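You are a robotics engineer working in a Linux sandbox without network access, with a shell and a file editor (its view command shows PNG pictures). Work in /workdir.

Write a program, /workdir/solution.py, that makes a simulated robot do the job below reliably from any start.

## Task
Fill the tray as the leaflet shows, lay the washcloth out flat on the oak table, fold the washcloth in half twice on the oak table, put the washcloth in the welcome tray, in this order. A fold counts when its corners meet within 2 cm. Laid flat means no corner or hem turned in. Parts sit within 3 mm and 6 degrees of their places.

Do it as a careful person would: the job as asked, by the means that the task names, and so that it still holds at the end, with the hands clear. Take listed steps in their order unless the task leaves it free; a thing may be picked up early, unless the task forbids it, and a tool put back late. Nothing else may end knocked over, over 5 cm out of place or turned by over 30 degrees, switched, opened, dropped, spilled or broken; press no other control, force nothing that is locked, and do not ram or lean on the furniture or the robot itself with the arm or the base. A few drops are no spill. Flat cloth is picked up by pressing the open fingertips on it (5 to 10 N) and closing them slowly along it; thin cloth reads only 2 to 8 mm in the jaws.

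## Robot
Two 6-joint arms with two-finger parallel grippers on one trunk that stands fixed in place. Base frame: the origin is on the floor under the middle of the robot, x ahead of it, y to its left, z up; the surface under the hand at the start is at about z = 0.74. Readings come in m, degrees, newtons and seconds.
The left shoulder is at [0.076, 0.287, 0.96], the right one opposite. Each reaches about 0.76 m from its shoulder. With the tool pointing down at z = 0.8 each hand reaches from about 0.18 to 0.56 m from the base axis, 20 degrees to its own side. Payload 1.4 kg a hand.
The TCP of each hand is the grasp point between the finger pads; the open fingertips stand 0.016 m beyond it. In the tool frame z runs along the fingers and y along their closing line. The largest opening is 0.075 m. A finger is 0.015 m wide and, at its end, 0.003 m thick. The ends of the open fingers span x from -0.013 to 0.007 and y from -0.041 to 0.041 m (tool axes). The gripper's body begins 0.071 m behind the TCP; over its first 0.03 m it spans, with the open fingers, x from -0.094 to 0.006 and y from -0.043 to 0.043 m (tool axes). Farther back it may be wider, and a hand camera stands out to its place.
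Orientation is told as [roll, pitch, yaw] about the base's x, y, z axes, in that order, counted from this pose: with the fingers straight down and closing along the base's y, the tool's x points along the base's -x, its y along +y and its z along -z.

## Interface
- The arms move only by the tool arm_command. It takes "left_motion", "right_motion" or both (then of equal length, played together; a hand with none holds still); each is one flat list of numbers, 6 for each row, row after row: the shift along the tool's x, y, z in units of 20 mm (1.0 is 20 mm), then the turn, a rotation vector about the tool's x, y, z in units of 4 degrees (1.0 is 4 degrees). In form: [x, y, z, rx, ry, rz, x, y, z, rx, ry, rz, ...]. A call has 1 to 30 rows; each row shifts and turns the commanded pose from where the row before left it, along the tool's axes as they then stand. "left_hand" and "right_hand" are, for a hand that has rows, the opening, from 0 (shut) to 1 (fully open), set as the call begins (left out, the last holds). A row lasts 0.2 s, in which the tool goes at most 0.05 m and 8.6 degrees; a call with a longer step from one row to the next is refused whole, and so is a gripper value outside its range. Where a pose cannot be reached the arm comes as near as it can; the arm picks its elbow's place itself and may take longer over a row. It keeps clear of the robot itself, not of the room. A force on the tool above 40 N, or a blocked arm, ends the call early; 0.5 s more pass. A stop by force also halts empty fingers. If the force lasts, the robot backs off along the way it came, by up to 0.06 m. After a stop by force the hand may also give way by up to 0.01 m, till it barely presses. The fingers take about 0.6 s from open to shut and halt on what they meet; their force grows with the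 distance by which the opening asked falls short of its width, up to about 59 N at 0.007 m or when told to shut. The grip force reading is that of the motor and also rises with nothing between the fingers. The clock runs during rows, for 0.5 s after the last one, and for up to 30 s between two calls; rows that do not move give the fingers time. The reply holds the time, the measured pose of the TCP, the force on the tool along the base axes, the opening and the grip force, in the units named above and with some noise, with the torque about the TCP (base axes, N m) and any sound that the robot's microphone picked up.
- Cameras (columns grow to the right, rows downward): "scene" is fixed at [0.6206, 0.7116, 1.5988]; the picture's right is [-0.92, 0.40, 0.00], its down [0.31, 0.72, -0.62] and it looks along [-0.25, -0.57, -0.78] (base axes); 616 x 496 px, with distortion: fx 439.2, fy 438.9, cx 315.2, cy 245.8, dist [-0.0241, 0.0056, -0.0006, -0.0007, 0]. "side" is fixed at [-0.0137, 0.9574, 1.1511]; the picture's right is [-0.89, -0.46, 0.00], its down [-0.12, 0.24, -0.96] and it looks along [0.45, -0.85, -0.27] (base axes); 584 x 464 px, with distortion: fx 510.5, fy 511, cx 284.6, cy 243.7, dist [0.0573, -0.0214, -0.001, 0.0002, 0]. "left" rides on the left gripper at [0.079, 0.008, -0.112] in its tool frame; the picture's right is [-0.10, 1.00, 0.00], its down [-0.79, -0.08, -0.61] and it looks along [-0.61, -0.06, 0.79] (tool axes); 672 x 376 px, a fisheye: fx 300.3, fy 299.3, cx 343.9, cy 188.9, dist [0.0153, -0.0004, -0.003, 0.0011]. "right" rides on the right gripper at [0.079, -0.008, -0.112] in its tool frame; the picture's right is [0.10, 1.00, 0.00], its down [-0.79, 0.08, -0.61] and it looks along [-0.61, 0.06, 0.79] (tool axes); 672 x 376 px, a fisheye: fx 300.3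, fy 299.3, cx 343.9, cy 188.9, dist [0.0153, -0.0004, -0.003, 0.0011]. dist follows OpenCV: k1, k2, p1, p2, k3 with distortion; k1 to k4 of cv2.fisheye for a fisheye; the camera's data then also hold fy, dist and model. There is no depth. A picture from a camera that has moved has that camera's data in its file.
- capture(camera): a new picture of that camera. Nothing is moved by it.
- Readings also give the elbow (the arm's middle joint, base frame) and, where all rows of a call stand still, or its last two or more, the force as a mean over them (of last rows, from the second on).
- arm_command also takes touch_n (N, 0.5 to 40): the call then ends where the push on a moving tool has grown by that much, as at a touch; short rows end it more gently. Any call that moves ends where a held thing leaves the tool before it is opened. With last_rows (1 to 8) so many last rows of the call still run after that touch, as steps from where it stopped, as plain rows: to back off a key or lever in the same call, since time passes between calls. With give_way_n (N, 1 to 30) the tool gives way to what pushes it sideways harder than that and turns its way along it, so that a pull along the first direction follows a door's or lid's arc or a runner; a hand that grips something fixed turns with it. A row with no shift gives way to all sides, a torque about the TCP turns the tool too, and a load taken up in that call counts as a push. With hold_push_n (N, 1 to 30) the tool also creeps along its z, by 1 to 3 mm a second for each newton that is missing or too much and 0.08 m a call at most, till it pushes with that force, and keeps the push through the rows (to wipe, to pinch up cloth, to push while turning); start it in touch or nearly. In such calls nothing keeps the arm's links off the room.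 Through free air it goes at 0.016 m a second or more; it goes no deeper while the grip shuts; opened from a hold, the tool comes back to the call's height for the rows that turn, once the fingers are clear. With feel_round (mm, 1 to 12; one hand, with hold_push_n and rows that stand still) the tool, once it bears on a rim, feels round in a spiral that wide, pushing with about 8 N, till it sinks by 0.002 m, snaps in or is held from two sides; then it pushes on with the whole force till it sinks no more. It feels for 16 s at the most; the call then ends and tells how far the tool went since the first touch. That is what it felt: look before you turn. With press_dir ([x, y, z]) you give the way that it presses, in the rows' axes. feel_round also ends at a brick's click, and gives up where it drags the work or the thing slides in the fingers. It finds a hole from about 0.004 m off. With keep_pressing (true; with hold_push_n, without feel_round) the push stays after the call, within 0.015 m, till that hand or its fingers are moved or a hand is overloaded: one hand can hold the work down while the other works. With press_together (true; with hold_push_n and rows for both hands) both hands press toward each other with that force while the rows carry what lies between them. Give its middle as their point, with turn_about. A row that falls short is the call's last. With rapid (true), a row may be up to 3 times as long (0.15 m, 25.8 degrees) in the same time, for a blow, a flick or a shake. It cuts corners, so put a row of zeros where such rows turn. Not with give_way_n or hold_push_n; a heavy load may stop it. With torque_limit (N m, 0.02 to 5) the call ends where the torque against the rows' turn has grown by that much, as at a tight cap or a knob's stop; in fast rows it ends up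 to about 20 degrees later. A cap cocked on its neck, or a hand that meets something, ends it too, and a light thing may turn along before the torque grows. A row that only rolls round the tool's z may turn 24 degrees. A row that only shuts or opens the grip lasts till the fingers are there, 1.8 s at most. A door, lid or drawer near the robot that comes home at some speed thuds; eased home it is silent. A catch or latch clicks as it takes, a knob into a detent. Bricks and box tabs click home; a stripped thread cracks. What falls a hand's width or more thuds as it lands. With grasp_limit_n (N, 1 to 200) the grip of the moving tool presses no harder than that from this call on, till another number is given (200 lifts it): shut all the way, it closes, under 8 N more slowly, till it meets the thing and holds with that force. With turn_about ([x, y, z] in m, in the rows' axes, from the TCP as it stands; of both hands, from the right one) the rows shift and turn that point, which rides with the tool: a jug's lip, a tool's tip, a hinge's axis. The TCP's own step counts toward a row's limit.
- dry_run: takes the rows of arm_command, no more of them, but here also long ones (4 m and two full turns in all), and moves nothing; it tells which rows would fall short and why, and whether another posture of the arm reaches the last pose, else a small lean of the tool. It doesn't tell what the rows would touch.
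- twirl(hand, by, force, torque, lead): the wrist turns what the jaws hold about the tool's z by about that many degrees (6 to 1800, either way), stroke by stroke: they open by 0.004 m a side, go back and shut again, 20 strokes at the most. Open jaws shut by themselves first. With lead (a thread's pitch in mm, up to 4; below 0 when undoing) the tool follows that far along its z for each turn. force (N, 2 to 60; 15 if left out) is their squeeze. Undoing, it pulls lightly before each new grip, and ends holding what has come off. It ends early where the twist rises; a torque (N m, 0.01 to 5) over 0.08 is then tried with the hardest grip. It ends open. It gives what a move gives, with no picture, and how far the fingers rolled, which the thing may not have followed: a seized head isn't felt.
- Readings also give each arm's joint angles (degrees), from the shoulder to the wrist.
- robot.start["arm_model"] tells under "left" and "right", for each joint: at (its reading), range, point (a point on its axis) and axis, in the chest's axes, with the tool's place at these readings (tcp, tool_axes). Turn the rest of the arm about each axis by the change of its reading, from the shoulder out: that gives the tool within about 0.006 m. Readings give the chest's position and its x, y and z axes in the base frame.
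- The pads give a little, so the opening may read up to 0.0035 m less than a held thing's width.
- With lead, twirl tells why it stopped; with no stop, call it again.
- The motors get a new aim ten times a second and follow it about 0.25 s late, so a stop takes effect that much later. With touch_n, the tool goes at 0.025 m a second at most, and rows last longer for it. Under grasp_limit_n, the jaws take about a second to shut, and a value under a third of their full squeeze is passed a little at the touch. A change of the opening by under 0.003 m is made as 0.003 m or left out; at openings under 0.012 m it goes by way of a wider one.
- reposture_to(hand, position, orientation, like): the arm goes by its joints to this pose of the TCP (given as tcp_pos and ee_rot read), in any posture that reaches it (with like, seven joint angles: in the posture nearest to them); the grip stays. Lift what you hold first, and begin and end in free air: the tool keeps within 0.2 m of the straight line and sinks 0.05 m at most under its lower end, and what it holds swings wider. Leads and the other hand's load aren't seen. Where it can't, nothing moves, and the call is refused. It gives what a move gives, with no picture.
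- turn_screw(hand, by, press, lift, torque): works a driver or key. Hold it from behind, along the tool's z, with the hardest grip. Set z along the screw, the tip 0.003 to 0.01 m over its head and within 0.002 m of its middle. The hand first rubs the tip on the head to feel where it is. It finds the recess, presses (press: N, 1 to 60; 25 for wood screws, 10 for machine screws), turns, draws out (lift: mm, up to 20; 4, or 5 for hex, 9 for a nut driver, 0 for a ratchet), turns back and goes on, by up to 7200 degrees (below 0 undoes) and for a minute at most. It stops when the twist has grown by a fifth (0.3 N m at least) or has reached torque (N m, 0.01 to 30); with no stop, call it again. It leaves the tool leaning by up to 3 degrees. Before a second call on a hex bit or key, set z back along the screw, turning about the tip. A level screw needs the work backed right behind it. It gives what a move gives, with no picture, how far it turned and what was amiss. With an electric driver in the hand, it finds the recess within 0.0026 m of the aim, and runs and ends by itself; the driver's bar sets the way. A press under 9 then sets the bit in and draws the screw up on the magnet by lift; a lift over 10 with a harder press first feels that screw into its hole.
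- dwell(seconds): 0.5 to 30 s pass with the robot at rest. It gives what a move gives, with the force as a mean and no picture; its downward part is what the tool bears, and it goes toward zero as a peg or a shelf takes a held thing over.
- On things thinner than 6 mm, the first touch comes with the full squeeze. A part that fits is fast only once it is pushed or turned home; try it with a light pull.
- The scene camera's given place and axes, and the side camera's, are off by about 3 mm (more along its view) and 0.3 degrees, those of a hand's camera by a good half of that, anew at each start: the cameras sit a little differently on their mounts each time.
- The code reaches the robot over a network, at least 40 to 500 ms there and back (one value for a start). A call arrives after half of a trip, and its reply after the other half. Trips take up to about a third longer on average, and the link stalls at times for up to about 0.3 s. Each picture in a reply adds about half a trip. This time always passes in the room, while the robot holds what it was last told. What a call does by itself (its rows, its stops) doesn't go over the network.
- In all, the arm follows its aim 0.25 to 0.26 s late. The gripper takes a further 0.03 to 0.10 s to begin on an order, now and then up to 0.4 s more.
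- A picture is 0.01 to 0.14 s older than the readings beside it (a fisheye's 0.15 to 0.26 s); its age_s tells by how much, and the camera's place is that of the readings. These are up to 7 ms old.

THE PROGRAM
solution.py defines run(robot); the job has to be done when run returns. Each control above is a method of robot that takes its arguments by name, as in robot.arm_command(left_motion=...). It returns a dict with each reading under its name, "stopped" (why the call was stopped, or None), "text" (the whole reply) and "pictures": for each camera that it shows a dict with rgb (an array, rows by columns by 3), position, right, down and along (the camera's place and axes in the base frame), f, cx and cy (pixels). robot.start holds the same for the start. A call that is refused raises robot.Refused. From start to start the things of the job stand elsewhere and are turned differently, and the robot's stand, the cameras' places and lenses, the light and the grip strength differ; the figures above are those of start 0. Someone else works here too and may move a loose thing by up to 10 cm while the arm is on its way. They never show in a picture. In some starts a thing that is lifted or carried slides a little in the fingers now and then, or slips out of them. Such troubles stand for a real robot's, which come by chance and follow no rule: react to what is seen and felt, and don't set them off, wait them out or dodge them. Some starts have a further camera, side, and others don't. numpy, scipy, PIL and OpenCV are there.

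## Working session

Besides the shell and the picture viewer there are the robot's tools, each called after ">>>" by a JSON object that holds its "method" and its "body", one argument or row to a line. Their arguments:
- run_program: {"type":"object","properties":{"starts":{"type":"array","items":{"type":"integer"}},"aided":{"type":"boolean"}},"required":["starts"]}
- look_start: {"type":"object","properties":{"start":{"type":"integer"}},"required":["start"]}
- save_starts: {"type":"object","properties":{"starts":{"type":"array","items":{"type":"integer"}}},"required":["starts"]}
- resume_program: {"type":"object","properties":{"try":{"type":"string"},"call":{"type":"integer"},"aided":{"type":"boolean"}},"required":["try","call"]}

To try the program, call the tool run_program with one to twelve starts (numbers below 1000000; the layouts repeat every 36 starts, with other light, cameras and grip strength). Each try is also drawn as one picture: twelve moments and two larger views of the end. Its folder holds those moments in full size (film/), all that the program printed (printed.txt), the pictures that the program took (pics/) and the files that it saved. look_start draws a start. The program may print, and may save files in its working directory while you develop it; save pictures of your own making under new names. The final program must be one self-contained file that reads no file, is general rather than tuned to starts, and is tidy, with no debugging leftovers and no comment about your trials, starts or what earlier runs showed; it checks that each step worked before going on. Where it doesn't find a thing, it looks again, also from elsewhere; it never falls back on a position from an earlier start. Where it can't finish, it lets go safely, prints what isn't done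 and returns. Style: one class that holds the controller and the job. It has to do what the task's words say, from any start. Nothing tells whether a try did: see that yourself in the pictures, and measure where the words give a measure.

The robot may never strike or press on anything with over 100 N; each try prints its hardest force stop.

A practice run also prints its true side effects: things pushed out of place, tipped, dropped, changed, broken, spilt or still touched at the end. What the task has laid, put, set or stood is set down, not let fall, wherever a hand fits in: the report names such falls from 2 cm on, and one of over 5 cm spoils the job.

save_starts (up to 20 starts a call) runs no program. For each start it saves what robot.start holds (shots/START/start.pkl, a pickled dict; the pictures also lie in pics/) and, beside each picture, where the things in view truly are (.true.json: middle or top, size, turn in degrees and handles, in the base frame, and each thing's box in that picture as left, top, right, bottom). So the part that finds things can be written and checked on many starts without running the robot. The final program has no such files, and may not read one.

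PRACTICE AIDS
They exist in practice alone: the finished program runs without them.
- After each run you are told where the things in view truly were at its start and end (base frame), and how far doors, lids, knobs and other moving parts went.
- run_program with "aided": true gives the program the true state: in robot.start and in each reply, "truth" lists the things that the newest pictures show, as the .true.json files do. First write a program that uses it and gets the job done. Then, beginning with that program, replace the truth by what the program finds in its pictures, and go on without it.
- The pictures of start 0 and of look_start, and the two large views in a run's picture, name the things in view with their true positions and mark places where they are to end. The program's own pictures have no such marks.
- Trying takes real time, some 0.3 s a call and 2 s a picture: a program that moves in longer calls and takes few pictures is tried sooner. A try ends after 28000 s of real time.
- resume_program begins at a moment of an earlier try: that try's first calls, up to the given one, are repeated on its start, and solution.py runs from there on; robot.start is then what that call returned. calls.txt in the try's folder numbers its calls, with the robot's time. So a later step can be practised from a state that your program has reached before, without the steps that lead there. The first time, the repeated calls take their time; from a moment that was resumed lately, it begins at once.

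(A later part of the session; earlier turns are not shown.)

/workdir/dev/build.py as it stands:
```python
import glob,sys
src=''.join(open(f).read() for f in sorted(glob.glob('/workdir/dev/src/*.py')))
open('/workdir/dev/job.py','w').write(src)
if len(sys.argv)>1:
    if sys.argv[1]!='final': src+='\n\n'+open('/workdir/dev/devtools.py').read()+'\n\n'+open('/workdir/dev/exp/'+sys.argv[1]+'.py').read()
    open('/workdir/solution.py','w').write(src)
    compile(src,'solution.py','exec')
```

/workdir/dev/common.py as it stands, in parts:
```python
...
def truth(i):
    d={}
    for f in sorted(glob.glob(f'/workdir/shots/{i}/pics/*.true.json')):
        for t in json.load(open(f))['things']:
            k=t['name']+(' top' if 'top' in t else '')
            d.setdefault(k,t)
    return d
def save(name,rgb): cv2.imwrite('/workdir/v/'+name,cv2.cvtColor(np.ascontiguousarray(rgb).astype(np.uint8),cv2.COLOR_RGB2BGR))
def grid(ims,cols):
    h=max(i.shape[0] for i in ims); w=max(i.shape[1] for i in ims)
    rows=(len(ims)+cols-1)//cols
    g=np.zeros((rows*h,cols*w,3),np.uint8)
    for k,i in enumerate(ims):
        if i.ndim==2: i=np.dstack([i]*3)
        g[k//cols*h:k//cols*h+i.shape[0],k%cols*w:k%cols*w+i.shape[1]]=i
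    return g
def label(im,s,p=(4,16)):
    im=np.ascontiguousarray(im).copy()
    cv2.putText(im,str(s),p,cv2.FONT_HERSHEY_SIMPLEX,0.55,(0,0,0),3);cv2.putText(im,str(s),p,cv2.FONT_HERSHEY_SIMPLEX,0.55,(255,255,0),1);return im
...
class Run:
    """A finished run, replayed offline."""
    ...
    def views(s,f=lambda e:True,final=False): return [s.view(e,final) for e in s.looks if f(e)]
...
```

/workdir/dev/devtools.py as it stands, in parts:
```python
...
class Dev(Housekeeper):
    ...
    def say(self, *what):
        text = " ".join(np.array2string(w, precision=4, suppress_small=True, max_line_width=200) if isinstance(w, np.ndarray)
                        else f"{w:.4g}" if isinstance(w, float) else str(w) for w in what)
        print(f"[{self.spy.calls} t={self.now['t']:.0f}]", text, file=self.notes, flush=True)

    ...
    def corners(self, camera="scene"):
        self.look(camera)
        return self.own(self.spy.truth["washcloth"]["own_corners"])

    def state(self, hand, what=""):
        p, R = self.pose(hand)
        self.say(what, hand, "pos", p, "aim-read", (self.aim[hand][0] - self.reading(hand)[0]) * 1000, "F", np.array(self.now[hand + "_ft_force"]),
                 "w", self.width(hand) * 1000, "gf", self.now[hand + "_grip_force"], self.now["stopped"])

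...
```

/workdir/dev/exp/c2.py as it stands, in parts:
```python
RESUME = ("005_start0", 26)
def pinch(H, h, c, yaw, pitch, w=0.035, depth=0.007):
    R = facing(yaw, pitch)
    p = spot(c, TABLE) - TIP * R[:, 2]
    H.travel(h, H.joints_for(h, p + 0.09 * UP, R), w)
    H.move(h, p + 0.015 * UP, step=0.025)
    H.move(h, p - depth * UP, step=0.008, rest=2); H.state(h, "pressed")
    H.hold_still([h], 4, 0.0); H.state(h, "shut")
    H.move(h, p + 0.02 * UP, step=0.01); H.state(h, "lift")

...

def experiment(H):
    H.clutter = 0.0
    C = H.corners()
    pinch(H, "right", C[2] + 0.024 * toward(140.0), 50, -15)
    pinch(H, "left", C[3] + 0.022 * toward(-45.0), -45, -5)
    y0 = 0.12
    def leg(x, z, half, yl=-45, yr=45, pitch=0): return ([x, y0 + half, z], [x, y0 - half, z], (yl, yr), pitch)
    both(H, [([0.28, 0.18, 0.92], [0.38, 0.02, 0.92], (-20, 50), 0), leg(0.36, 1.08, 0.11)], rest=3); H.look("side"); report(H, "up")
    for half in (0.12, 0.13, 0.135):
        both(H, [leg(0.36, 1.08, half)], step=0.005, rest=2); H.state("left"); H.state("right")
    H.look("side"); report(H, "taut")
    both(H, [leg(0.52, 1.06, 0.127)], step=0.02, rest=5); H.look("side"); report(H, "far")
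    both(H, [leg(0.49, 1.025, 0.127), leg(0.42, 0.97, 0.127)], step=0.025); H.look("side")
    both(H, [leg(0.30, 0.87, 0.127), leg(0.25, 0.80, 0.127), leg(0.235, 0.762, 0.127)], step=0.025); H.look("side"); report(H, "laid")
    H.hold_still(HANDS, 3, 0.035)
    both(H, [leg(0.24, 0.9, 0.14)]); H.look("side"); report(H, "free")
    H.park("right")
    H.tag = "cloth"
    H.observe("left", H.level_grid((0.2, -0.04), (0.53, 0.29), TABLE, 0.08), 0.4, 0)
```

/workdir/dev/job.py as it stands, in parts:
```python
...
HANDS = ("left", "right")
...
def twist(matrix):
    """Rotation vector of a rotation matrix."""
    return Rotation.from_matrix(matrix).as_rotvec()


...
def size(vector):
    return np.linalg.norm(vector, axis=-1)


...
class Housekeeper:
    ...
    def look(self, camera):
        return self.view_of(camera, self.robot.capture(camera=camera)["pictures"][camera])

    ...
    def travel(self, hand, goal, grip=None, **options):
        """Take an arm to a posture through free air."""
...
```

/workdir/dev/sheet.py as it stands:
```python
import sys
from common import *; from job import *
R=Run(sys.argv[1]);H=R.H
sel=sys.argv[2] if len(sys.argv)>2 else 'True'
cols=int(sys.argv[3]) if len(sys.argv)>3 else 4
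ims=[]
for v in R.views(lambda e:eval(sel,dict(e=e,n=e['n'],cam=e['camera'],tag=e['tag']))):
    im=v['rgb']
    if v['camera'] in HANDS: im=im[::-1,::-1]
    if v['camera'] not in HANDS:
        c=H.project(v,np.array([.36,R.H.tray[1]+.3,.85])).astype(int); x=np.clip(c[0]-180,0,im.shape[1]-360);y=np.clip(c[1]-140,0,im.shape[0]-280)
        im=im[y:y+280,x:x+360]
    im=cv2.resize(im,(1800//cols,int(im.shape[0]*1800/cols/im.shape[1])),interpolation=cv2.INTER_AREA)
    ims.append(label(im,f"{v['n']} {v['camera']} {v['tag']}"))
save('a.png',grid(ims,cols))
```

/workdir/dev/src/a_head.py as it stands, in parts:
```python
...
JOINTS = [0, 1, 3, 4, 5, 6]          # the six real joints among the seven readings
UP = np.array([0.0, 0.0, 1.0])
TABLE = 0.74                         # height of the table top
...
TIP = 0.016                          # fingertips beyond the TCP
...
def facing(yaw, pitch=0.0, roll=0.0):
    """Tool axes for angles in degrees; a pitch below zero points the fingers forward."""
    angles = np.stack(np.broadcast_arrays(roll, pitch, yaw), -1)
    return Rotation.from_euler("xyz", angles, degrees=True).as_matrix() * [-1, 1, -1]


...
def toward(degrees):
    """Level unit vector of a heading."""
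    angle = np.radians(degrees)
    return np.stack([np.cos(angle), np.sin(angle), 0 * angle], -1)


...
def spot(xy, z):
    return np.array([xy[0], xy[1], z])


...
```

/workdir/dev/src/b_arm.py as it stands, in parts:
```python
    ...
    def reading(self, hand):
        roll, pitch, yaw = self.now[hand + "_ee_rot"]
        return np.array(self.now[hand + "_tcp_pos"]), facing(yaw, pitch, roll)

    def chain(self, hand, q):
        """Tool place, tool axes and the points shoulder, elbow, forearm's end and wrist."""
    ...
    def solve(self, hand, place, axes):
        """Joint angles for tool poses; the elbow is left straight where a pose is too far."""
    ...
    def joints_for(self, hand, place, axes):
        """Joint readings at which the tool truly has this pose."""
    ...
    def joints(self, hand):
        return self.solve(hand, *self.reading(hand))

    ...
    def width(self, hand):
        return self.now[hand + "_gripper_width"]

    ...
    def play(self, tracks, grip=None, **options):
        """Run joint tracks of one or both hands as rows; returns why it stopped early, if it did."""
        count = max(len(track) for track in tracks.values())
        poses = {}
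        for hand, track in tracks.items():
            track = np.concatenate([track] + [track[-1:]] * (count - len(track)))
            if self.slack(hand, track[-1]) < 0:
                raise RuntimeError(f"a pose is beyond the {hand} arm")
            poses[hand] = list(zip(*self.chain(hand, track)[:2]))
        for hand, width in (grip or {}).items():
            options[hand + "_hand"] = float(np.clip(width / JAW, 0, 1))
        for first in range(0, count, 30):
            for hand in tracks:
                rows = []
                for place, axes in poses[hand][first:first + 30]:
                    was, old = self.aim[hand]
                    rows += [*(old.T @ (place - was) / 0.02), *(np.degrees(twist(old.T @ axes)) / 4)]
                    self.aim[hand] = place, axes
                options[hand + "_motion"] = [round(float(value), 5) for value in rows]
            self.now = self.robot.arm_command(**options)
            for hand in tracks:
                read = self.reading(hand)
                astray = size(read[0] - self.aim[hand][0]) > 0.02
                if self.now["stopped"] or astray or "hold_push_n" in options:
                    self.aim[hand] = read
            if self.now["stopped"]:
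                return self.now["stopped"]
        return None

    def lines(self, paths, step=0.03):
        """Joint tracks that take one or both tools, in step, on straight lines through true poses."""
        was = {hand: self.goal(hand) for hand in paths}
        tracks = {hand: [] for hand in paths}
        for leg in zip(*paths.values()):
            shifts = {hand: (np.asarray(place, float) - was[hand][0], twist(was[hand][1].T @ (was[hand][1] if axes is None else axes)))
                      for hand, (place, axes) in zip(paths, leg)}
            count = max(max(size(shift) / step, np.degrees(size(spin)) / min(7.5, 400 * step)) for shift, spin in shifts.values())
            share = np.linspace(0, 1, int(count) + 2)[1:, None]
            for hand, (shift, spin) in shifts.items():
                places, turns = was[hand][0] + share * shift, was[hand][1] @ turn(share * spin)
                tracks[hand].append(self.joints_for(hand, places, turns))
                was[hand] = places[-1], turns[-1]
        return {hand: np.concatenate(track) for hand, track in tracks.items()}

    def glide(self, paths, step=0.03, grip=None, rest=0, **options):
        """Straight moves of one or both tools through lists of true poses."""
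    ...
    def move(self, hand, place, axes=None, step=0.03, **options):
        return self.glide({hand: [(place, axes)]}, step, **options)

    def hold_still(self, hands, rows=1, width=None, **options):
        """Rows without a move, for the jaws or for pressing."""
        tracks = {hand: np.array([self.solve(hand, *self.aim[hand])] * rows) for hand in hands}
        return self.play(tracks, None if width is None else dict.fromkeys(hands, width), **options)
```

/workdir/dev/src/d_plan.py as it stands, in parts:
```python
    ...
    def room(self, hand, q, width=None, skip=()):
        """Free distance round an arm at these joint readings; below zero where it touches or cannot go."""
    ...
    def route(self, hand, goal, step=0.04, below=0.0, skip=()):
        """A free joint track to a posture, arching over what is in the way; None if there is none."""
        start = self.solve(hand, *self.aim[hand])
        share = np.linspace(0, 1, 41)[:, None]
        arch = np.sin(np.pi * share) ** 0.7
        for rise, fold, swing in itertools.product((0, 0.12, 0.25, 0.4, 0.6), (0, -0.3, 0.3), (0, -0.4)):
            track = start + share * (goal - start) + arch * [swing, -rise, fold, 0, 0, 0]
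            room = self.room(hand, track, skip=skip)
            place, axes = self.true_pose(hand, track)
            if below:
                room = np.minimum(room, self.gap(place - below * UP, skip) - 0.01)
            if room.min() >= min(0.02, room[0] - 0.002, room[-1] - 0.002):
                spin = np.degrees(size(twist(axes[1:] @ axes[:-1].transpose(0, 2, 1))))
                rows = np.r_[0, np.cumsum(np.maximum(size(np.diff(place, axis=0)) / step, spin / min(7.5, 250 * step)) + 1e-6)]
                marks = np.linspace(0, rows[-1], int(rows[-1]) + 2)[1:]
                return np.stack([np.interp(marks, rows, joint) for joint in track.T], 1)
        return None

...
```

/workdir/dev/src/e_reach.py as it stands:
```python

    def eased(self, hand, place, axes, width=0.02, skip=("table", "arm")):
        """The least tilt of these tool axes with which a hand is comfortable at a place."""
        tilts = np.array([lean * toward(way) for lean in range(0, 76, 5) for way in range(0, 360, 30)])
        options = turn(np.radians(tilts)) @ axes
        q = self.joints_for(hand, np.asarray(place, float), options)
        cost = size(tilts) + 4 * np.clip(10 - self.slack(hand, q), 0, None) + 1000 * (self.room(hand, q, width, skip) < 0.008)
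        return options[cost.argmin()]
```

>>> {"method": "resume_program", "body": {
  "try": "005_start0",
  "call": 26,
  "aided": true
}}

```text
start 0: the program ran to its end; ended at 70 s after 5 calls; force stops 0; side effects: none; picture: runs/007_start0/film.png
truly, at the start (base frame, m): monoi flask middle [0.43, -0.341, 0.779], turned -104.0 degrees; lotion flask middle [0.261, -0.349, 0.779], turned 59.0 degrees; bath salts flask middle [0.318, -0.346, 0.779], turned 75.0 degrees; guest soap middle [0.608, -0.24, 0.752], turned -160.0 degrees; bud vase middle [0.591, -0.013, 0.764], turned -142.0 degrees; tiare flower middle [0.58, -0.112, 0.751], turned 138.0 degrees; washcloth middle [0.373, 0.149, 0.758], its own corners [[0.385, 0.245, 0.743], [0.411, 0.144, 0.743], [0.427, -0.003, 0.754], [0.255, 0.192, 0.743]], 38% lying open; oak table top [0.525, 0.375, 0.74], turned -90.0 degrees; welcome tray top [0.333, -0.175, 0.746], turned -90.0 degrees; welcome tray middle [0.38, -0.175, 0.751], turned -90.0 degrees; flower block middle [0.575, 0.055, 0.754], turned -90.0 degrees
truly, at the end (base frame, m): monoi flask middle [0.43, -0.341, 0.779], turned -104.0 degrees; lotion flask middle [0.261, -0.349, 0.779], turned 59.0 degrees; bath salts flask middle [0.318, -0.346, 0.779], turned 75.0 degrees; guest soap middle [0.608, -0.24, 0.752], turned -160.0 degrees; bud vase middle [0.591, -0.013, 0.764], turned -142.0 degrees; tiare flower middle [0.58, -0.112, 0.751], turned 138.0 degrees; washcloth middle [0.373, 0.149, 0.758], its own corners [[0.385, 0.245, 0.743], [0.411, 0.144, 0.743], [0.427, -0.003, 0.754], [0.255, 0.192, 0.743]], 38% lying open; oak table top [0.525, 0.375, 0.74], turned -90.0 degrees; welcome tray top [0.333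, -0.175, 0.746], turned -90.0 degrees; welcome tray middle [0.38, -0.175, 0.751], turned -90.0 degrees; flower block middle [0.575, 0.055, 0.754], turned -90.0 degrees; leaflet middle [0.754, -0.125, 0.873], turned -90.0 degrees
and: [(place, axes)]}, step, **options)
           ~~~~~~~~~~^^^^^^^^^^^^^^^^^^^^^^^^^^^^^^^^^^^^^^^^^^
  File "solution.py", line 275, in glide
    return self.play(tracks, None if grip is None else dict.fromkeys(paths, grip), **options)
           ~~~~~~~~~^^^^^^^^^^^^^^^^^^^^^^^^^^^^^^^^^^^^^^^^^^^^^^^^^^^^^^^^^^^^^^^^^^^^^^^^^
  File "solution.py", line 773, in play
    result = super().play(tracks, grip, **options)
  File "solution.py", line 243, in play
    self.now = self.robot.arm_command(**options)
               ~~~~~~~~~~~~~~~~~~~~~~^^^^^^^^^^^
  File "solution.py", line 742, in call
    reply = getattr(self.inner, name)(**args)
           ~~~~~~~~~~~~^^
Refused: row 1 steps farther than a row can; nothing moved

cpu 0.7 t 69.9 calls 31
```

```bash
cd /workdir/dev; cat ../runs/007_*/notes.txt | cut -c1-300; python3 sheet.py 007 'cam!="scene"'
```

```text
Traceback (most recent call last):
  File "/workdir/dev/sheet.py", line 15, in <module>
    save('a.png',grid(ims,cols))
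                 ~~~~^^^^^^^^^^
  File "/workdir/dev/common.py", line 12, in grid
    h=max(i.shape[0] for i in ims); w=max(i.shape[1] for i in ims)
ValueError: max() iterable argument is empty
```

View /workdir/v/a.png

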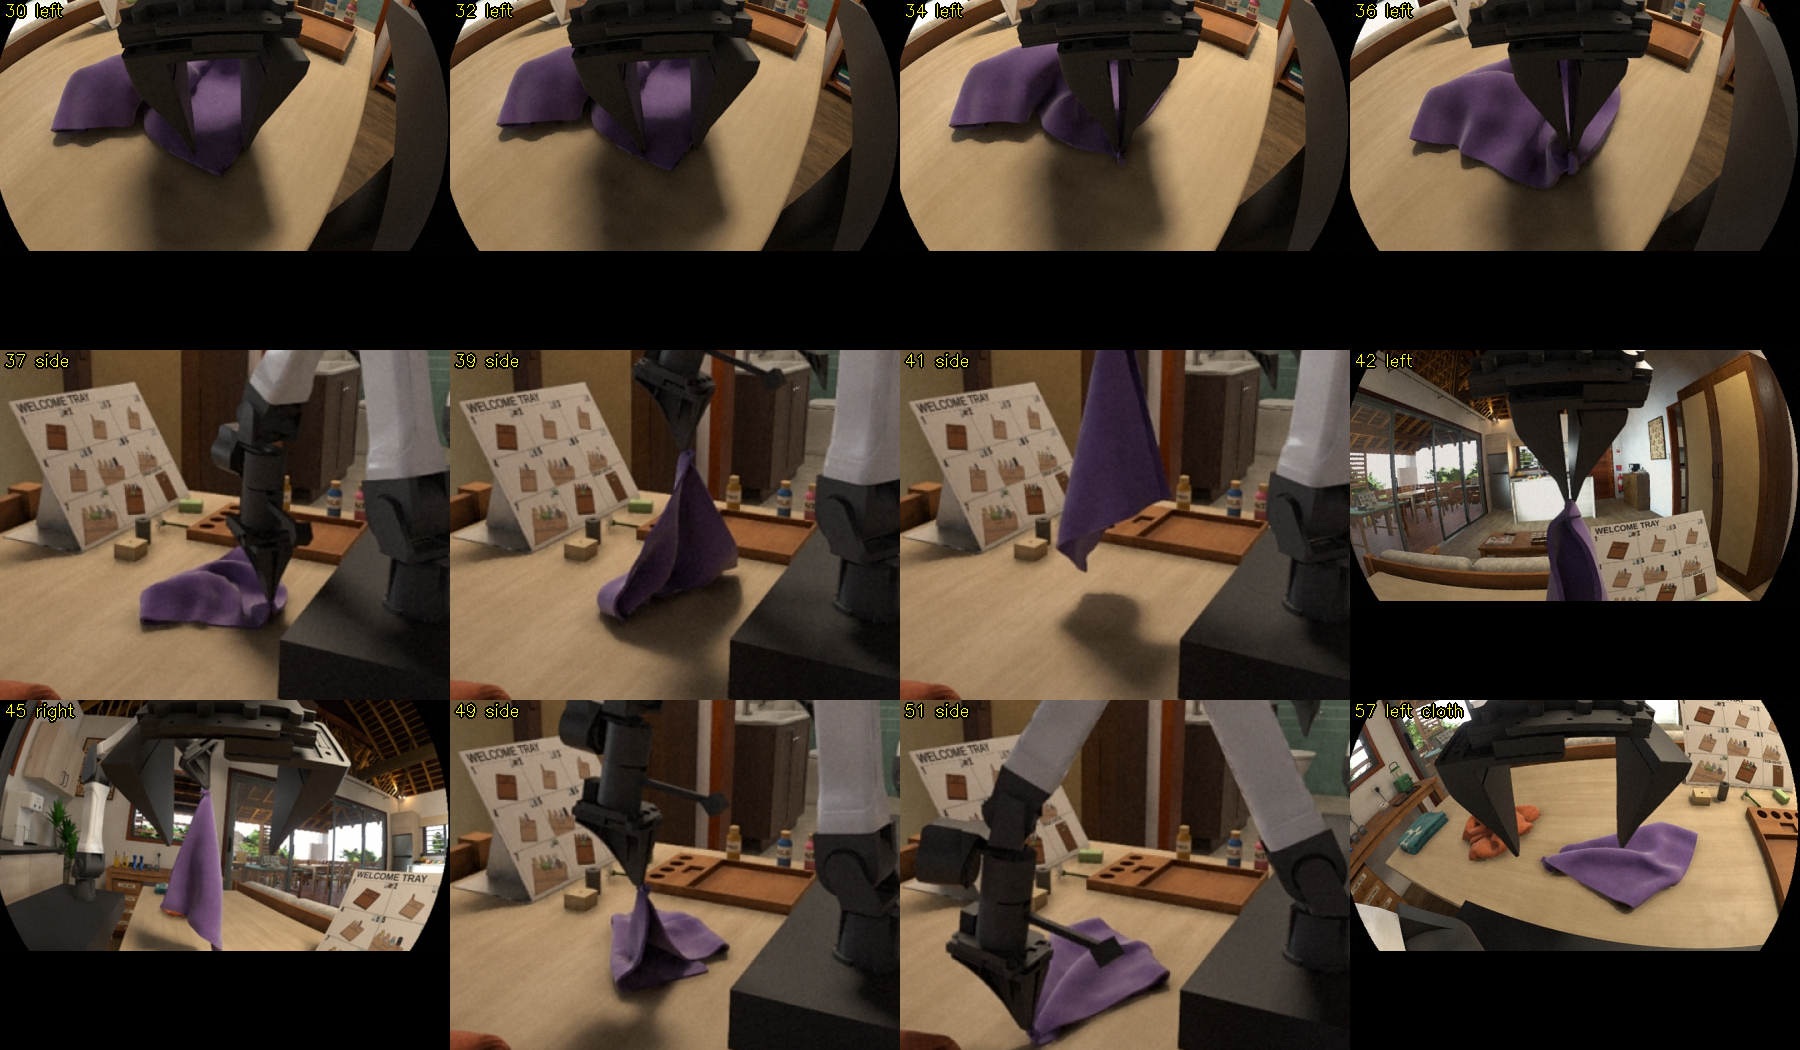

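```bash
cd /workdir/dev; python3 - <<'E'
from common import *; from job import *
R=Run('007')
for e in R.log[-5:]:
    print(e['n'],e['kind'],{k:(np.array(v).reshape(-1,6)[[0,-1]],len(v)//6) if isinstance(v,list) else v for k,v in e['args'].items()})
    if 'reply' in e: print(e['reply']['right_tcp_pos'],e['reply']['right_ee_rot'],e['reply']['right_joint angles'],e.get('aim',{}).get('right',[0])[0],[l for l in e['reply']['text'].split('\n') if ':' not in l])
E
```

```text
27 capture {'camera': 'scene'}Traceback (most recent call last):
  File "<stdin>", line 5, in <module>
KeyError: 'right_tcp_pos'
```

```bash
cd /workdir/dev; python3 - <<'E'
from common import *; from job import *
R=Run('007')
for e in R.log[-4:]:
    print(e['n'],e['kind'],{k:(np.array(v).reshape(-1,6)[[0,-1]],len(v)//6) if isinstance(v,list) else v for k,v in e['args'].items()})
    if 'reply' in e: print(e['reply']['right_tcp_pos'],e['reply']['right_ee_rot'],e['reply']['right_joint angles'],e.get('aim',{}).get('right',[0])[0],[l for l in e['reply']['text'].split('\n') if ':' not in l])
E
```

```text
28 arm_command {'right_hand': 0.46666666666666673, 'right_motion': (array([[-0.722,  1.715,  0.588, -0.398, -0.142, -1.807],
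       [-0.398,  1.811,  0.817, -0.415, -0.064, -1.233]]), 16)}
[0.4705, -0.183, 0.9079] [0.5, -16.3, 23.1] [15.6, 30.1, 0.0, 82.2, 51.5, 87.4, -7.2] [ 0.47  -0.183  0.908] []
29 arm_command {'right_motion': (array([[ 0.108,  1.037,  0.693, -0.044,  0.041,  0.012],
       [ 0.099,  1.014,  0.707, -0.023,  0.042,  0.009]]), 10)}
[0.4703, -0.1829, 0.9074] [0.2, -16.2, 23.2] [15.8, 30.1, 0.0, 82.2, 51.6, 87.7, -7.1] [ 0.47  -0.183  0.907] []
30 arm_command {'right_motion': (array([[ 0.043,  0.315,  0.239, -0.014,  0.015,  0.004],
       [ 0.038,  0.308,  0.244, -0.007,  0.013,  0.003]]), 30)}
[0.4702, -0.1829, 0.9074] [0.2, -16.2, 23.2] [15.8, 30.2, 0.0, 82.2, 51.6, 87.7, -7.1] 0 []
31 arm_command {'right_motion': (array([[ 1.272,  9.738,  7.394, -0.32 ,  0.391,  0.099],
       [ 0.   ,  0.   ,  0.   ,  0.   ,  0.   ,  0.   ]]), 5)}
```

```bash
cd /workdir/dev; python3 - <<'E'
from common import *; from job import *
R=Run('007')
e=R.log[-4]; print({k:v for k,v in e['reply'].items() if k!='text' and not k.startswith('left_') and not k.startswith('right_')}); print([l for l in e['reply']['text'].split('\n') if not l.startswith(('left_','right_'))]); print(e['reply']['left_tcp_pos'])
E
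```

```text
{'stopped': None, 't': 67.9, 'right hand out of reach, approached as far as the arm can': 'row 12 (row 12: the arm would meet the other arm; short by 0.037 m and 5.0 degrees)', "right joints allow a turn about the tool's z of": [130.0, 0.0], 'chest position': [-0.0001, -0.0001, 0.96], 'chest axes': [[1.0, 0.0001, 0.0], [-0.0001, 1.0, 0.0], [0.0, 0.0, 1.0]]}
['t: 67.9', 'right hand out of reach, approached as far as the arm can: row 12 (row 12: the arm would meet the other arm; short by 0.037 m and 5.0 degrees)', "right joints allow a turn about the tool's z of: [130.0, 0.0]", 'chest position: [-0.0001, -0.0001, 0.96]', 'chest axes: [[1.0, 0.0001, 0.0], [-0.0001, 1.0, 0.0], [0.0, 0.0, 1.0]]']
[0.5281, -0.0986, 0.9115]
```

```bash
cd /workdir/dev; python3 - <<'E'
p='src/b_arm.py'; s=open(p).read()
a=s.index("            for hand in tracks:\n                read = self.reading(hand)"); b=s.index("    def lines(")
s=s[:a]+'''            why = self.now["stopped"] or next((text for key, text in self.now.items() if "out of reach" in key), None)
            for hand in tracks:
                read = self.reading(hand)
                if why or "hold_push_n" in options or size(read[0] - self.aim[hand][0]) > 0.025:
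                    self.aim[hand] = read
            if why:
                return why
        return None

'''+s[b:]
open(p,'w').write(s)
p='src/d_plan.py'; s=open(p).read()
s=s.replace("if room.min() >= min(0.02, room[0] - 0.002, room[-1] - 0.002):","if room[-1] > -0.005 and room.min() >= min(0.02, room[0] - 0.002, room[-1] - 0.002):")
open(p,'w').write(s)
E
python3 build.py c2
```

```text
(no output)
```

>>> {"method": "resume_program", "body": {
  "try": "005_start0",
  "call": 26,
  "aided": true
}}

```text
start 0: the program ran to its end; ended at 130 s after 35 calls; force stops 0; side effects: none; picture: runs/008_start0/film.png
truly, at the start (base frame, m): monoi flask middle [0.43, -0.341, 0.779], turned -104.0 degrees; lotion flask middle [0.261, -0.349, 0.779], turned 59.0 degrees; bath salts flask middle [0.318, -0.346, 0.779], turned 75.0 degrees; guest soap middle [0.608, -0.24, 0.752], turned -160.0 degrees; bud vase middle [0.591, -0.013, 0.764], turned -142.0 degrees; tiare flower middle [0.58, -0.112, 0.751], turned 138.0 degrees; washcloth middle [0.373, 0.149, 0.758], its own corners [[0.385, 0.245, 0.743], [0.411, 0.144, 0.743], [0.427, -0.003, 0.754], [0.255, 0.192, 0.743]], 38% lying open; oak table top [0.525, 0.375, 0.74], turned -90.0 degrees; welcome tray top [0.333, -0.175, 0.746], turned -90.0 degrees; welcome tray middle [0.38, -0.175, 0.751], turned -90.0 degrees; flower block middle [0.575, 0.055, 0.754], turned -90.0 degrees
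truly, at the end (base frame, m): monoi flask middle [0.43, -0.341, 0.779], turned -104.0 degrees; lotion flask middle [0.261, -0.349, 0.779], turned 59.0 degrees; bath salts flask middle [0.318, -0.346, 0.779], turned 75.0 degrees; guest soap middle [0.608, -0.24, 0.752], turned -160.0 degrees; bud vase middle [0.591, -0.013, 0.764], turned -142.0 degrees; tiare flower middle [0.58, -0.112, 0.751], turned 138.0 degrees; washcloth middle [0.403, 0.257, 0.752], its own corners [[0.457, 0.379, 0.784], [0.402, 0.225, 0.743], [0.495, 0.314, 0.743], [0.223, 0.263, 0.754]], 44% lying open; oak table top [0.525, 0.375, 0.74], turned -90.0 degrees; welcome tray top [0.333, -0.175, 0.746], turned -90.0 degrees; flower block middle [0.575, 0.055, 0.754], turned -90.0 degrees; welcome tray middle [0.38, -0.175, 0.751], turned -90.0 degrees
cpu 1.2 t 129.4 calls 61
```

```bash
cd /workdir/dev; cat ../runs/008_*/notes.txt | cut -c1-300; python3 sheet.py 008 'cam!="scene"'
```

```text
[31 t=77] pressed right pos [0.3944 0.0059 0.7601] aim-read [  0.656   -1.3992 -11.7626] F [-0.7 -1.2  3.2] w 35.2 gf 0.1 None
[32 t=80] shut right pos [0.3962 0.0068 0.7604] aim-read [ -1.244   -2.3992 -12.1626] F [-0.7 -1.3  4.7] w 0 gf 45.2 None
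[33 t=81] lift right pos [0.3917 0.0031 0.7697] aim-read [3.4794 1.337  5.8688] F [-0.3  0.1 -0.3] w 0 gf 45.4 None
[36 t=88] pressed left pos [0.2617 0.1758 0.7567] aim-read [-0.9006 -1.2813 -7.7825] F [-1.3  1.   7.9] w 35.2 gf 0.1 None
[37 t=94] shut left pos [0.263  0.1763 0.7568] aim-read [-2.2006 -1.7813 -7.8825] F [-1.2  1.1  7.8] w 6 gf 7 None
[38 t=96] lift left pos [0.2613 0.1767 0.7749] aim-read [-0.4418 -2.0743  1.0158] F [ 0.4 -0.1 -2.4] w 1.2 gf 54.7 None
[41 t=100] up 0.18 [0.4    0.3385 0.8    0.4026 0.2054 0.776  0.3646 0.2949 0.792  0.3529 0.239  1.074 ] sides [0.2953 0.1352 0.0985 0.2877]
[42 t=102]  left pos [0.3604 0.2402 1.0797] aim-read [-0.3935 -0.1496  0.3967] F [-0.5 -0.9  1.1] w 1.2 gf 54.2 None
[42 t=102]  right pos [0.3592 0.0013 1.0785] aim-read [ 0.8193 -1.3857  1.6381] F [0.7 1.4 0.9] w 0 gf 45.5 None
[43 t=104]  left pos [0.36   0.2494 1.0789] aim-read [-0.0156  0.6415  1.1936] F [ 0.7 -1.1  0.1] w 1.2 gf 54.8 None
[43 t=104]  right pos [ 0.36   -0.0096  1.0824] aim-read [-0.0241 -0.4434 -2.4427] F [-1.4 -0.8 -0.8] w 0 gf 45.1 None
[44 t=105]  left pos [0.3594 0.2547 1.0783] aim-read [0.5692 0.2901 1.793 ] F [ 0.1 -0.9  0.1] w 1.2 gf 55.1 None
[44 t=105]  right pos [ 0.3608 -0.0144  1.0761] aim-read [-0.8132 -0.6217  4.0532] F [0.9 1.1 0.6] w 0 gf 45.6 None
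[46 t=105] taut 0.18 [0.3893 0.3586 0.793  0.4016 0.2064 0.775  0.3597 0.3079 0.787  0.3502 0.265  1.071 ] sides [0.2959 0.1537 0.1104 0.2874]
[49 t=110] far 0.24 [0.5568 0.3167 0.767  0.4247 0.2162 0.743  0.5577 0.3087 0.772  0.5121 0.2572 1.054 ] sides [0.2965 0.1678 0.1646 0.2903]
[54 t=117] laid 0.45 [0.4484 0.3739 0.784  0.3937 0.2205 0.743  0.4867 0.3085 0.743  0.2221 0.2564 0.758 ] sides [0.2563 0.1679 0.128  0.2701]
[58 t=121] free 0.44 [0.4504 0.3739 0.784  0.3937 0.2205 0.743  0.4877 0.3085 0.743  0.2152 0.2605 0.754 ] sides [0.2629 0.1686 0.1287 0.277 ]
```

```bash
cd /workdir/dev; cat > t13.py <<'E'
from common import *; from job import *
import sys
def jac(H,h,q):
    p,R=H.chain(h,q)[:2]; P,A=H.chain(h,q+1e-5*np.eye(6))[:2]
    return np.c_[(P-p),twist(A@R.T)].T/1e-5
X=[];Y=[]
for r in sys.argv[1:]:
  R=Run(r);H=R.H
  for e in R.log:
    if e['kind']=='arm_command' and 'aim' in e:
        H.now=e['reply']
        for h in HANDS:
            if h+'_motion' not in e['args']: continue
            q=H.joints(h); dq=H.solve(h,*e['aim'][h])-q
            F=np.r_[H.now.get(h+'_mean force',H.now[h+'_ft_force']),H.now[h+'_moment']]
            tau=-jac(H,h,q).T@F
            if F[2]>3: print(e['n'],h,F,'dq',np.degrees(dq),'tau',tau,'k',tau/dq)
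            else: X.append(dq);Y.append(tau)
X=np.array(X);Y=np.array(Y);print(len(X),np.degrees(X).std(0),np.degrees(X).mean(0),Y.std(0),[round(np.corrcoef(X[:,i],Y[:,i])[0,1],2) for i in range(6)],(X*Y).sum(0)/(X*X).sum(0))
E
python3 t13.py 008 005_start21 005_start24 005_start15
```

```text
31 right [-1.78 -1.48  4.36 -0.01 -0.02 -0.02] dq [-0.161  1.602 -0.031 -1.175 -0.076 -0.513] tau [-0.036  1.507  0.237 -0.41   0.031 -0.042] k [  12.784   53.915 -435.316   19.979  -23.329    4.73 ]
32 right [-1.16 -0.74  4.87 -0.04 -0.02  0.  ] dq [-0.061  1.515  0.183 -0.955  0.148 -0.058] tau [-0.114  1.916  0.708 -0.174  0.042 -0.018] k [106.577  72.469 222.311  10.462  16.306  17.474]
36 left [-1.58  1.38  8.42 -0.01 -0.06  0.  ] dq [ 0.265  1.729  0.27  -1.945 -0.094  0.243] tau [ 0.085  1.492  0.22  -0.581 -0.124 -0.003] k [18.377 49.437 46.701 17.126 76.129 -0.597]
37 left [-0.58  0.51  8.47  0.02  0.    0.01] dq [ 0.217  1.542  0.582 -2.179 -0.511  0.397] tau [ 0.043  1.707  0.75  -0.333 -0.097 -0.008] k [11.329 63.455 73.759  8.749 10.891 -1.103]
102 [0.203 0.449 0.517 0.451 0.248 0.278] [-0.047  0.029 -0.042  0.019 -0.023 -0.068] [0.409 0.41  0.886 0.636 0.124 0.107] [np.float64(0.09), np.float64(-0.27), np.float64(0.44), np.float64(-0.19), np.float64(-0.12), np.float64(0.07)] [ 10.613 -14.573  43.504 -15.329  -3.736   2.556]
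```

```bash
cd /workdir/dev; python3 - <<'E'
p='src/a_head.py'; s=open(p).read()
s=s.replace("UP = np.array","STIFFNESS = np.array([80.0, 80, 80, 10, 10, 10])  # of the joints, N m per radian\nUP = np.array",1)
open(p,'w').write(s)
p='src/e_reach.py'; s=open(p).read()
s+='''
    def bearing(self, hand, q, force):
        """Joint aims with which the tool, held up at these readings, pushes with this force."""
        tips = [place + TIP * axes[..., 2] for place, axes, *_ in (self.chain(hand, q), self.chain(hand, q + 1e-4 * np.eye(6)))]
        return q + (tips[1] - tips[0]) @ force / 1e-4 / STIFFNESS
'''
open(p,'w').write(s)
E
cat > exp/lib.py <<'E'
def pinch(H, h, c, yaw, pitch, w=0.035, force=9, pics=False, lift=0.03):
    R = facing(yaw, pitch)
    p = spot(c, TABLE + 0.002) - TIP * R[:, 2]
    H.travel(h, H.joints_for(h, p + 0.08 * UP, R), w)
    H.move(h, p + 0.012 * UP, step=0.025)
    q = H.joints_for(h, p, R)
    deep = H.bearing(h, q, -force * UP)
    H.play({h: np.array([q, (q + deep) / 2, deep, deep])}); H.state(h, "pressed")
    if pics: H.look(h)
    H.hold_still([h], 2, 0.0); H.state(h, "shut")
    H.play({h: np.concatenate([[q], H.joints_for(h, p + np.array([[0, 0, lift / 2], [0, 0, lift], [0, 0, lift]]), np.array([R] * 3))])}); H.state(h, "lift")
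    if pics: H.look(h)

def both(H, legs, step=0.03, **o):
    paths = {h: [(np.array(l[k]), H.eased(h, l[k], facing(l[2][k], l[3]))) for l in legs] for k, h in enumerate(HANDS)}
    return H.glide(paths, step, **o)

def report(H, what):
    C = H.corners(); H.say(what, H.spy.truth["washcloth"]["lies_open"], C.ravel(), "sides", size(C - np.roll(C, 1, 0)))
    return C
E
python3 - <<'E'
p='/workdir/dev/build.py'; s=open(p).read()
s=s.replace("+'\\n\\n'+open('/workdir/dev/exp/'+sys","+'\\n\\n'+open('/workdir/dev/exp/lib.py').read()+'\\n\\n'+open('/workdir/dev/exp/'+sys")
open(p,'w').write(s)
p='/workdir/dev/exp/c2.py'; s=open(p).read()
s=s[:s.index('def pinch')]+s[s.index('def experiment'):]
s=s.replace("toward(140.0), 50, -15)","toward(140.0), 50, -15, pics=True)")
s=s.replace("    pinch(H, \"left\"","    if H.width('right') < 0.0005: pinch(H, 'right', C[2] + 0.035 * toward(140.0), 50, -15, pics=True)\n    pinch(H, \"left\"")
open(p,'w').write(s)
E
python3 build.py c2
```

```text
(no output)
```

>>> {"method": "resume_program", "body": {
  "try": "005_start0",
  "call": 26,
  "aided": true
}}

```text
start 0: the program ran to its end; ended at 146 s after 46 calls; force stops 0; side effects: none; picture: runs/009_start0/film.png
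truly, at the start (base frame, m): monoi flask middle [0.43, -0.341, 0.779], turned -104.0 degrees; lotion flask middle [0.261, -0.349, 0.779], turned 59.0 degrees; bath salts flask middle [0.318, -0.346, 0.779], turned 75.0 degrees; guest soap middle [0.608, -0.24, 0.752], turned -160.0 degrees; bud vase middle [0.591, -0.013, 0.764], turned -142.0 degrees; tiare flower middle [0.58, -0.112, 0.751], turned 138.0 degrees; washcloth middle [0.373, 0.149, 0.758], its own corners [[0.385, 0.245, 0.743], [0.411, 0.144, 0.743], [0.427, -0.003, 0.754], [0.255, 0.192, 0.743]], 38% lying open; oak table top [0.525, 0.375, 0.74], turned -90.0 degrees; welcome tray top [0.333, -0.175, 0.746], turned -90.0 degrees; welcome tray middle [0.38, -0.175, 0.751], turned -90.0 degrees; flower block middle [0.575, 0.055, 0.754], turned -90.0 degrees
truly, at the end (base frame, m): monoi flask middle [0.43, -0.341, 0.779], turned -104.0 degrees; lotion flask middle [0.261, -0.349, 0.779], turned 59.0 degrees; bath salts flask middle [0.318, -0.346, 0.779], turned 75.0 degrees; guest soap middle [0.608, -0.24, 0.752], turned -160.0 degrees; bud vase middle [0.591, -0.013, 0.764], turned -142.0 degrees; tiare flower middle [0.58, -0.112, 0.751], turned 138.0 degrees; washcloth middle [0.368, 0.146, 0.757], its own corners [[0.385, 0.245, 0.743], [0.414, 0.143, 0.743], [0.385, -0.034, 0.743], [0.247, 0.204, 0.743]], 42% lying open; oak table top [0.525, 0.375, 0.74], turned -90.0 degrees; welcome tray top [0.333, -0.175, 0.746], turned -90.0 degrees; flower block middle [0.575, 0.055, 0.754], turned -90.0 degrees; welcome tray middle [0.38, -0.175, 0.751], turned -90.0 degrees
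cpu 1.1 t 145.3 calls 72
```

```bash
cd /workdir/dev; cat ../runs/009_*/notes.txt | cut -c1-300; python3 sheet.py 009 'cam!="scene"'
```

```text
[31 t=77] pressed right pos [0.3926 0.0041 0.7588] aim-read [0. 0. 0.] F [3.  3.5 8.4] w 35.2 gf 0 None
[33 t=79] shut right pos [0.3923 0.0036 0.7587] aim-read [0.3 0.5 0.2] F [-0.2  0.4  9.5] w 0 gf 38.1 None
[34 t=81] lift right pos [ 0.3789 -0.0095  0.7623] aim-read [0. 0. 0.] F [-2.2 -0.5  0.4] w 0 gf 38 None
[38 t=86] pressed right pos [0.3872 0.0096 0.7585] aim-read [0. 0. 0.] F [ 1.7  2.7 11.1] w 35.2 gf 0.1 None
[40 t=88] shut right pos [0.3863 0.0092 0.7587] aim-read [ 0.9  0.4 -0.1] F [-0.9  0.1 10.1] w 0 gf 34.7 None
[41 t=90] lift right pos [ 0.3747 -0.001   0.7614] aim-read [0. 0. 0.] F [-0.8 -0.3  2.2] w 0 gf 33.7 None
[45 t=97] pressed left pos [0.2613 0.1754 0.7573] aim-read [-8.1375  3.3552 -6.8508] F [0.  0.2 6. ] w 35.2 gf 0.1 None
[46 t=99] shut left pos [0.2614 0.1759 0.7573] aim-read [-8.2375  2.8552 -6.8508] F [-0.5  1.2  7.2] w 2.4 gf 58.9 None
[47 t=100] lift left pos [0.2616 0.1758 0.7863] aim-read [-0.6813 -1.1831  1.6632] F [ 0.2 -0.9 -1.2] w 0 gf 36.8 None
[50 t=101] up 0.42 [ 0.3769  0.2407  0.743   0.4048  0.1384  0.743   0.3738 -0.0363  0.743   0.2385  0.2013  0.743 ] sides [0.144  0.106  0.1774 0.2734]
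[53 t=118]  left pos [0.3596 0.2397 1.0801] aim-read [ 0.3065  0.3504 -0.1033] F [-0.3  0.   0.6] w 0 gf 42 None
[53 t=118]  right pos [0.3603 0.0005 1.0796] aim-read [-0.3807 -0.5857  0.4381] F [-1.5 -1.5 -0.6] w 0 gf 34.4 None
[54 t=120]  left pos [0.361  0.2502 1.0787] aim-read [-1.0156 -0.1585  1.2936] F [ 0.1 -0.5  0. ] w 0 gf 42.4 None
[54 t=120]  right pos [ 0.3608 -0.0095  1.0802] aim-read [-0.8241 -0.5434 -0.1427] F [-1.9 -1.2 -0.3] w 0 gf 33.8 None
[55 t=121]  left pos [0.36   0.255  1.0783] aim-read [-0.0308 -0.0099  1.693 ] F [0.5 0.3 1.1] w 0 gf 42.4 None
[55 t=121]  right pos [ 0.3608 -0.0149  1.0767] aim-read [-0.8132 -0.1217  3.5532] F [1.3 1.3 0.9] w 0 gf 34 None
[57 t=121] taut 0.42 [ 0.3769  0.2407  0.743   0.4048  0.1384  0.743   0.3738 -0.0383  0.743   0.2385  0.2013  0.743 ] sides [0.144  0.106  0.1794 0.2751]
[60 t=126] far 0.42 [ 0.3769  0.2407  0.743   0.4048  0.1384  0.743   0.3738 -0.0383  0.743   0.2385  0.2013  0.743 ] sides [0.144  0.106  0.1794 0.2751]
[65 t=133] laid 0.42 [ 0.3769  0.2407  0.743   0.4048  0.1384  0.743   0.3738 -0.0383  0.743   0.2385  0.2013  0.743 ] sides [0.144  0.106  0.1794 0.2751]
[69 t=137] free 0.42 [ 0.3769  0.2407  0.743   0.4048  0.1384  0.743   0.3738 -0.0383  0.743   0.2385  0.2013  0.743 ] sides [0.144  0.106  0.1794 0.2751]
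```

```bash
cd /workdir/dev; cat > zoom.py <<'E'
import sys
from common import *; from job import *
R=Run(sys.argv[1]);H=R.H
sel=sys.argv[2] if len(sys.argv)>2 else 'True'
ims=[]
for v in R.views(lambda e:e['camera'] in HANDS and eval(sel,dict(e=e,n=e['n'],cam=e['camera'],tag=e['tag']))):
    im=v['rgb'][40:260,200:500][::-1,::-1]
    im=(255*(im/255.)**.7).astype(np.uint8)
    ims.append(label(cv2.resize(im,None,fx=1.3,fy=1.3),f"{v['n']} {v['camera']} {v['tag']}"))
save('a.png',grid(ims,4))
E
python3 zoom.py 009 'n<50'
```

```text
(no output)
```

View /workdir/v/a.png

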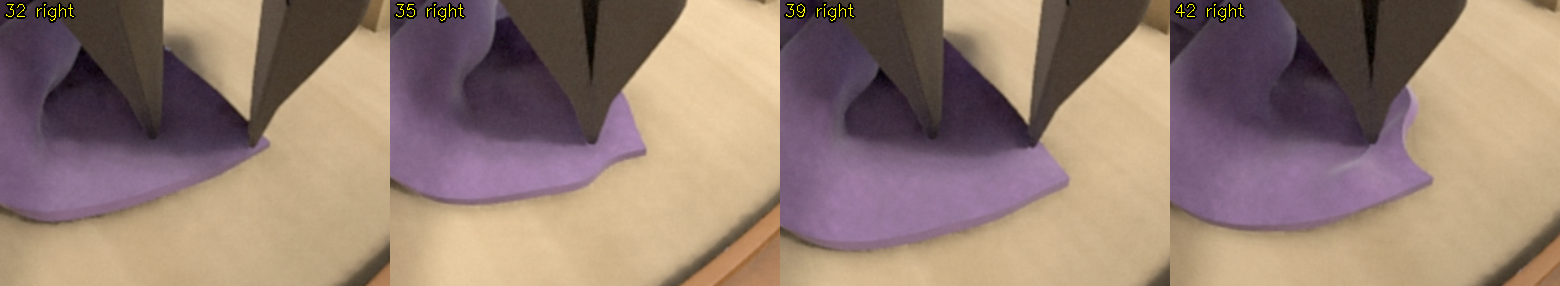

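```bash
cd /workdir/dev; python3 - <<'E'
p='src/b_arm.py'; s=open(p).read()
s=s.replace('''                read = self.reading(hand)
                if why or "hold_push_n" in options or size(read[0] - self.aim[hand][0]) > 0.025:
                    self.aim[hand] = read
''','''                if why:
                    self.aim[hand] = self.reading(hand)
''')
open(p,'w').write(s)
p='exp/c2.py'; s=open(p).read()
a=s.index('    pinch(H, "right"'); b=s.index("    y0 =")
s=s[:a]+'''    for inset, w in ((0.022, 0.06), (0.035, 0.06), (0.04, 0.075)):
        pinch(H, "right", C[2] + inset * toward(140.0), 50, -15, w, pics=True)
        if H.width("right") > 0.0005: break
        C = H.corners()
    for inset, w in ((0.022, 0.06), (0.035, 0.06), (0.04, 0.075)):
        pinch(H, "left", C[3] + inset * toward(-45.0), -45, -5, w, pics=True)
        if H.width("left") > 0.0005: break
        C = H.corners()
'''+s[b:]
s=s.replace("(0.12, 0.13, 0.135)","(0.12, 0.125, 0.13)").replace("0.127","0.122")
open(p,'w').write(s)
E
python3 build.py c2
```

```text
(no output)
```

>>> {"method": "resume_program", "body": {
  "try": "005_start0",
  "call": 26,
  "aided": true
}}

```text
start 0: the program ran to its end; ended at 136 s after 39 calls; force stops 0; side effects: none; picture: runs/010_start0/film.png
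truly, at the start (base frame, m): monoi flask middle [0.43, -0.341, 0.779], turned -104.0 degrees; lotion flask middle [0.261, -0.349, 0.779], turned 59.0 degrees; bath salts flask middle [0.318, -0.346, 0.779], turned 75.0 degrees; guest soap middle [0.608, -0.24, 0.752], turned -160.0 degrees; bud vase middle [0.591, -0.013, 0.764], turned -142.0 degrees; tiare flower middle [0.58, -0.112, 0.751], turned 138.0 degrees; washcloth middle [0.373, 0.149, 0.758], its own corners [[0.385, 0.245, 0.743], [0.411, 0.144, 0.743], [0.427, -0.003, 0.754], [0.255, 0.192, 0.743]], 38% lying open; oak table top [0.525, 0.375, 0.74], turned -90.0 degrees; welcome tray top [0.333, -0.175, 0.746], turned -90.0 degrees; welcome tray middle [0.38, -0.175, 0.751], turned -90.0 degrees; flower block middle [0.575, 0.055, 0.754], turned -90.0 degrees
truly, at the end (base frame, m): monoi flask middle [0.43, -0.341, 0.779], turned -104.0 degrees; lotion flask middle [0.261, -0.349, 0.779], turned 59.0 degrees; bath salts flask middle [0.318, -0.346, 0.779], turned 75.0 degrees; guest soap middle [0.608, -0.24, 0.752], turned -160.0 degrees; bud vase middle [0.591, -0.013, 0.764], turned -142.0 degrees; tiare flower middle [0.58, -0.112, 0.751], turned 138.0 degrees; washcloth middle [0.365, 0.108, 0.745], its own corners [[0.515, 0.245, 0.743], [0.493, 0.081, 0.75], [0.224, -0.001, 0.782], [0.223, 0.246, 0.743]], 83% lying open; oak table top [0.525, 0.375, 0.74], turned -90.0 degrees; welcome tray top [0.333, -0.175, 0.746], turned -90.0 degrees; flower block middle [0.575, 0.055, 0.754], turned -90.0 degrees; welcome tray middle [0.38, -0.175, 0.751], turned -90.0 degrees
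cpu 1.2 t 135.5 calls 65
```

```bash
cd /workdir/dev; cat ../runs/010_*/notes.txt | cut -c1-300; python3 sheet.py 010 'cam!="scene"'
```

```text
[31 t=77] pressed right pos [0.3935 0.0021 0.7581] aim-read [-18.0844 -19.6428 -29.8274] F [0.7 0.6 8.3] w 60 gf 0 None
[33 t=80] shut right pos [0.3882 0.0043 0.7583] aim-read [-12.5844 -21.8428 -30.0274] F [0.4 0.7 9.1] w 3.2 gf 58.9 None
[34 t=82] lift right pos [0.392  0.005  0.7836] aim-read [ 4.8332 -1.9067  3.888 ] F [-0.5  0.1  0.1] w 3.2 gf 59.1 None
[38 t=88] pressed left pos [0.256  0.1796 0.7547] aim-read [-2.7375 -0.8448 -4.1508] F [-0.9  1.1  2.6] w 60 gf 0.1 None
[40 t=95] shut left pos [0.2579 0.18   0.7546] aim-read [-4.6375 -1.3448 -4.0508] F [0.6 0.8 2.6] w 4.4 gf 10.4 None
[41 t=97] lift left pos [0.2626 0.1762 0.7884] aim-read [-1.7813 -1.6831 -0.4368] F [ 0.9 -0.3 -0.2] w 4.4 gf 10 None
[45 t=101] up 0.18 [0.316  0.2424 0.81   0.3807 0.1257 0.823  0.3654 0.0148 1.066  0.3619 0.2339 1.069 ] sides [0.2632 0.1341 0.2675 0.2191]
[46 t=104]  left pos [0.36   0.2398 1.0801] aim-read [-0.0935  0.2504 -0.1033] F [ 1.3 -0.4  0.3] w 3.6 gf 6.8 None
[46 t=104]  right pos [0.3581 0.0029 1.0771] aim-read [ 2.0193 -2.9857  3.0381] F [0.6 1.1 1. ] w 3.2 gf 58.6 None
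[47 t=105]  left pos [0.3602 0.2424 1.0801] aim-read [-0.3032  2.6949 -0.1051] F [ 0.8 -2.   0.4] w 4 gf 6.9 None
[47 t=105]  right pos [ 0.3592 -0.0003  1.0784] aim-read [ 0.9218 -4.7683  1.5399] F [0.6 1.2 0.8] w 3.2 gf 59 None
[48 t=107]  left pos [0.3601 0.2445 1.0784] aim-read [-0.2156  5.6415  1.5936] F [ 1.1 -2.   1.3] w 4 gf 7.5 None
[48 t=107]  right pos [ 0.3597 -0.0008  1.082 ] aim-read [ 0.3759 -9.3434 -2.5427] F [-0.4 -0.4 -1.2] w 3.2 gf 58.8 None
[50 t=107] taut 0.13 [0.3299 0.2352 0.793  0.3905 0.1156 0.831  0.3643 0.0038 1.075  0.36   0.2469 1.065 ] sides [0.2739 0.1395 0.2696 0.2433]
[53 t=112] far 0.16 [0.4888 0.2305 0.778  0.5385 0.1139 0.817  0.5253 0.007  1.056  0.522  0.2441 1.049 ] sides [0.2734 0.1326 0.2621 0.2372]
[58 t=118] laid 0.78 [0.5069 0.2383 0.743  0.4821 0.0755 0.751  0.2403 0.0032 0.758  0.227  0.2424 0.752 ] sides [0.2801 0.1648 0.2525 0.2396]
[62 t=128] free 0.83 [ 0.5069  0.2393  0.743   0.4831  0.0755  0.75    0.2132 -0.0035  0.782   0.215   0.2435  0.743 ] sides [0.292  0.1656 0.283  0.2501]
```

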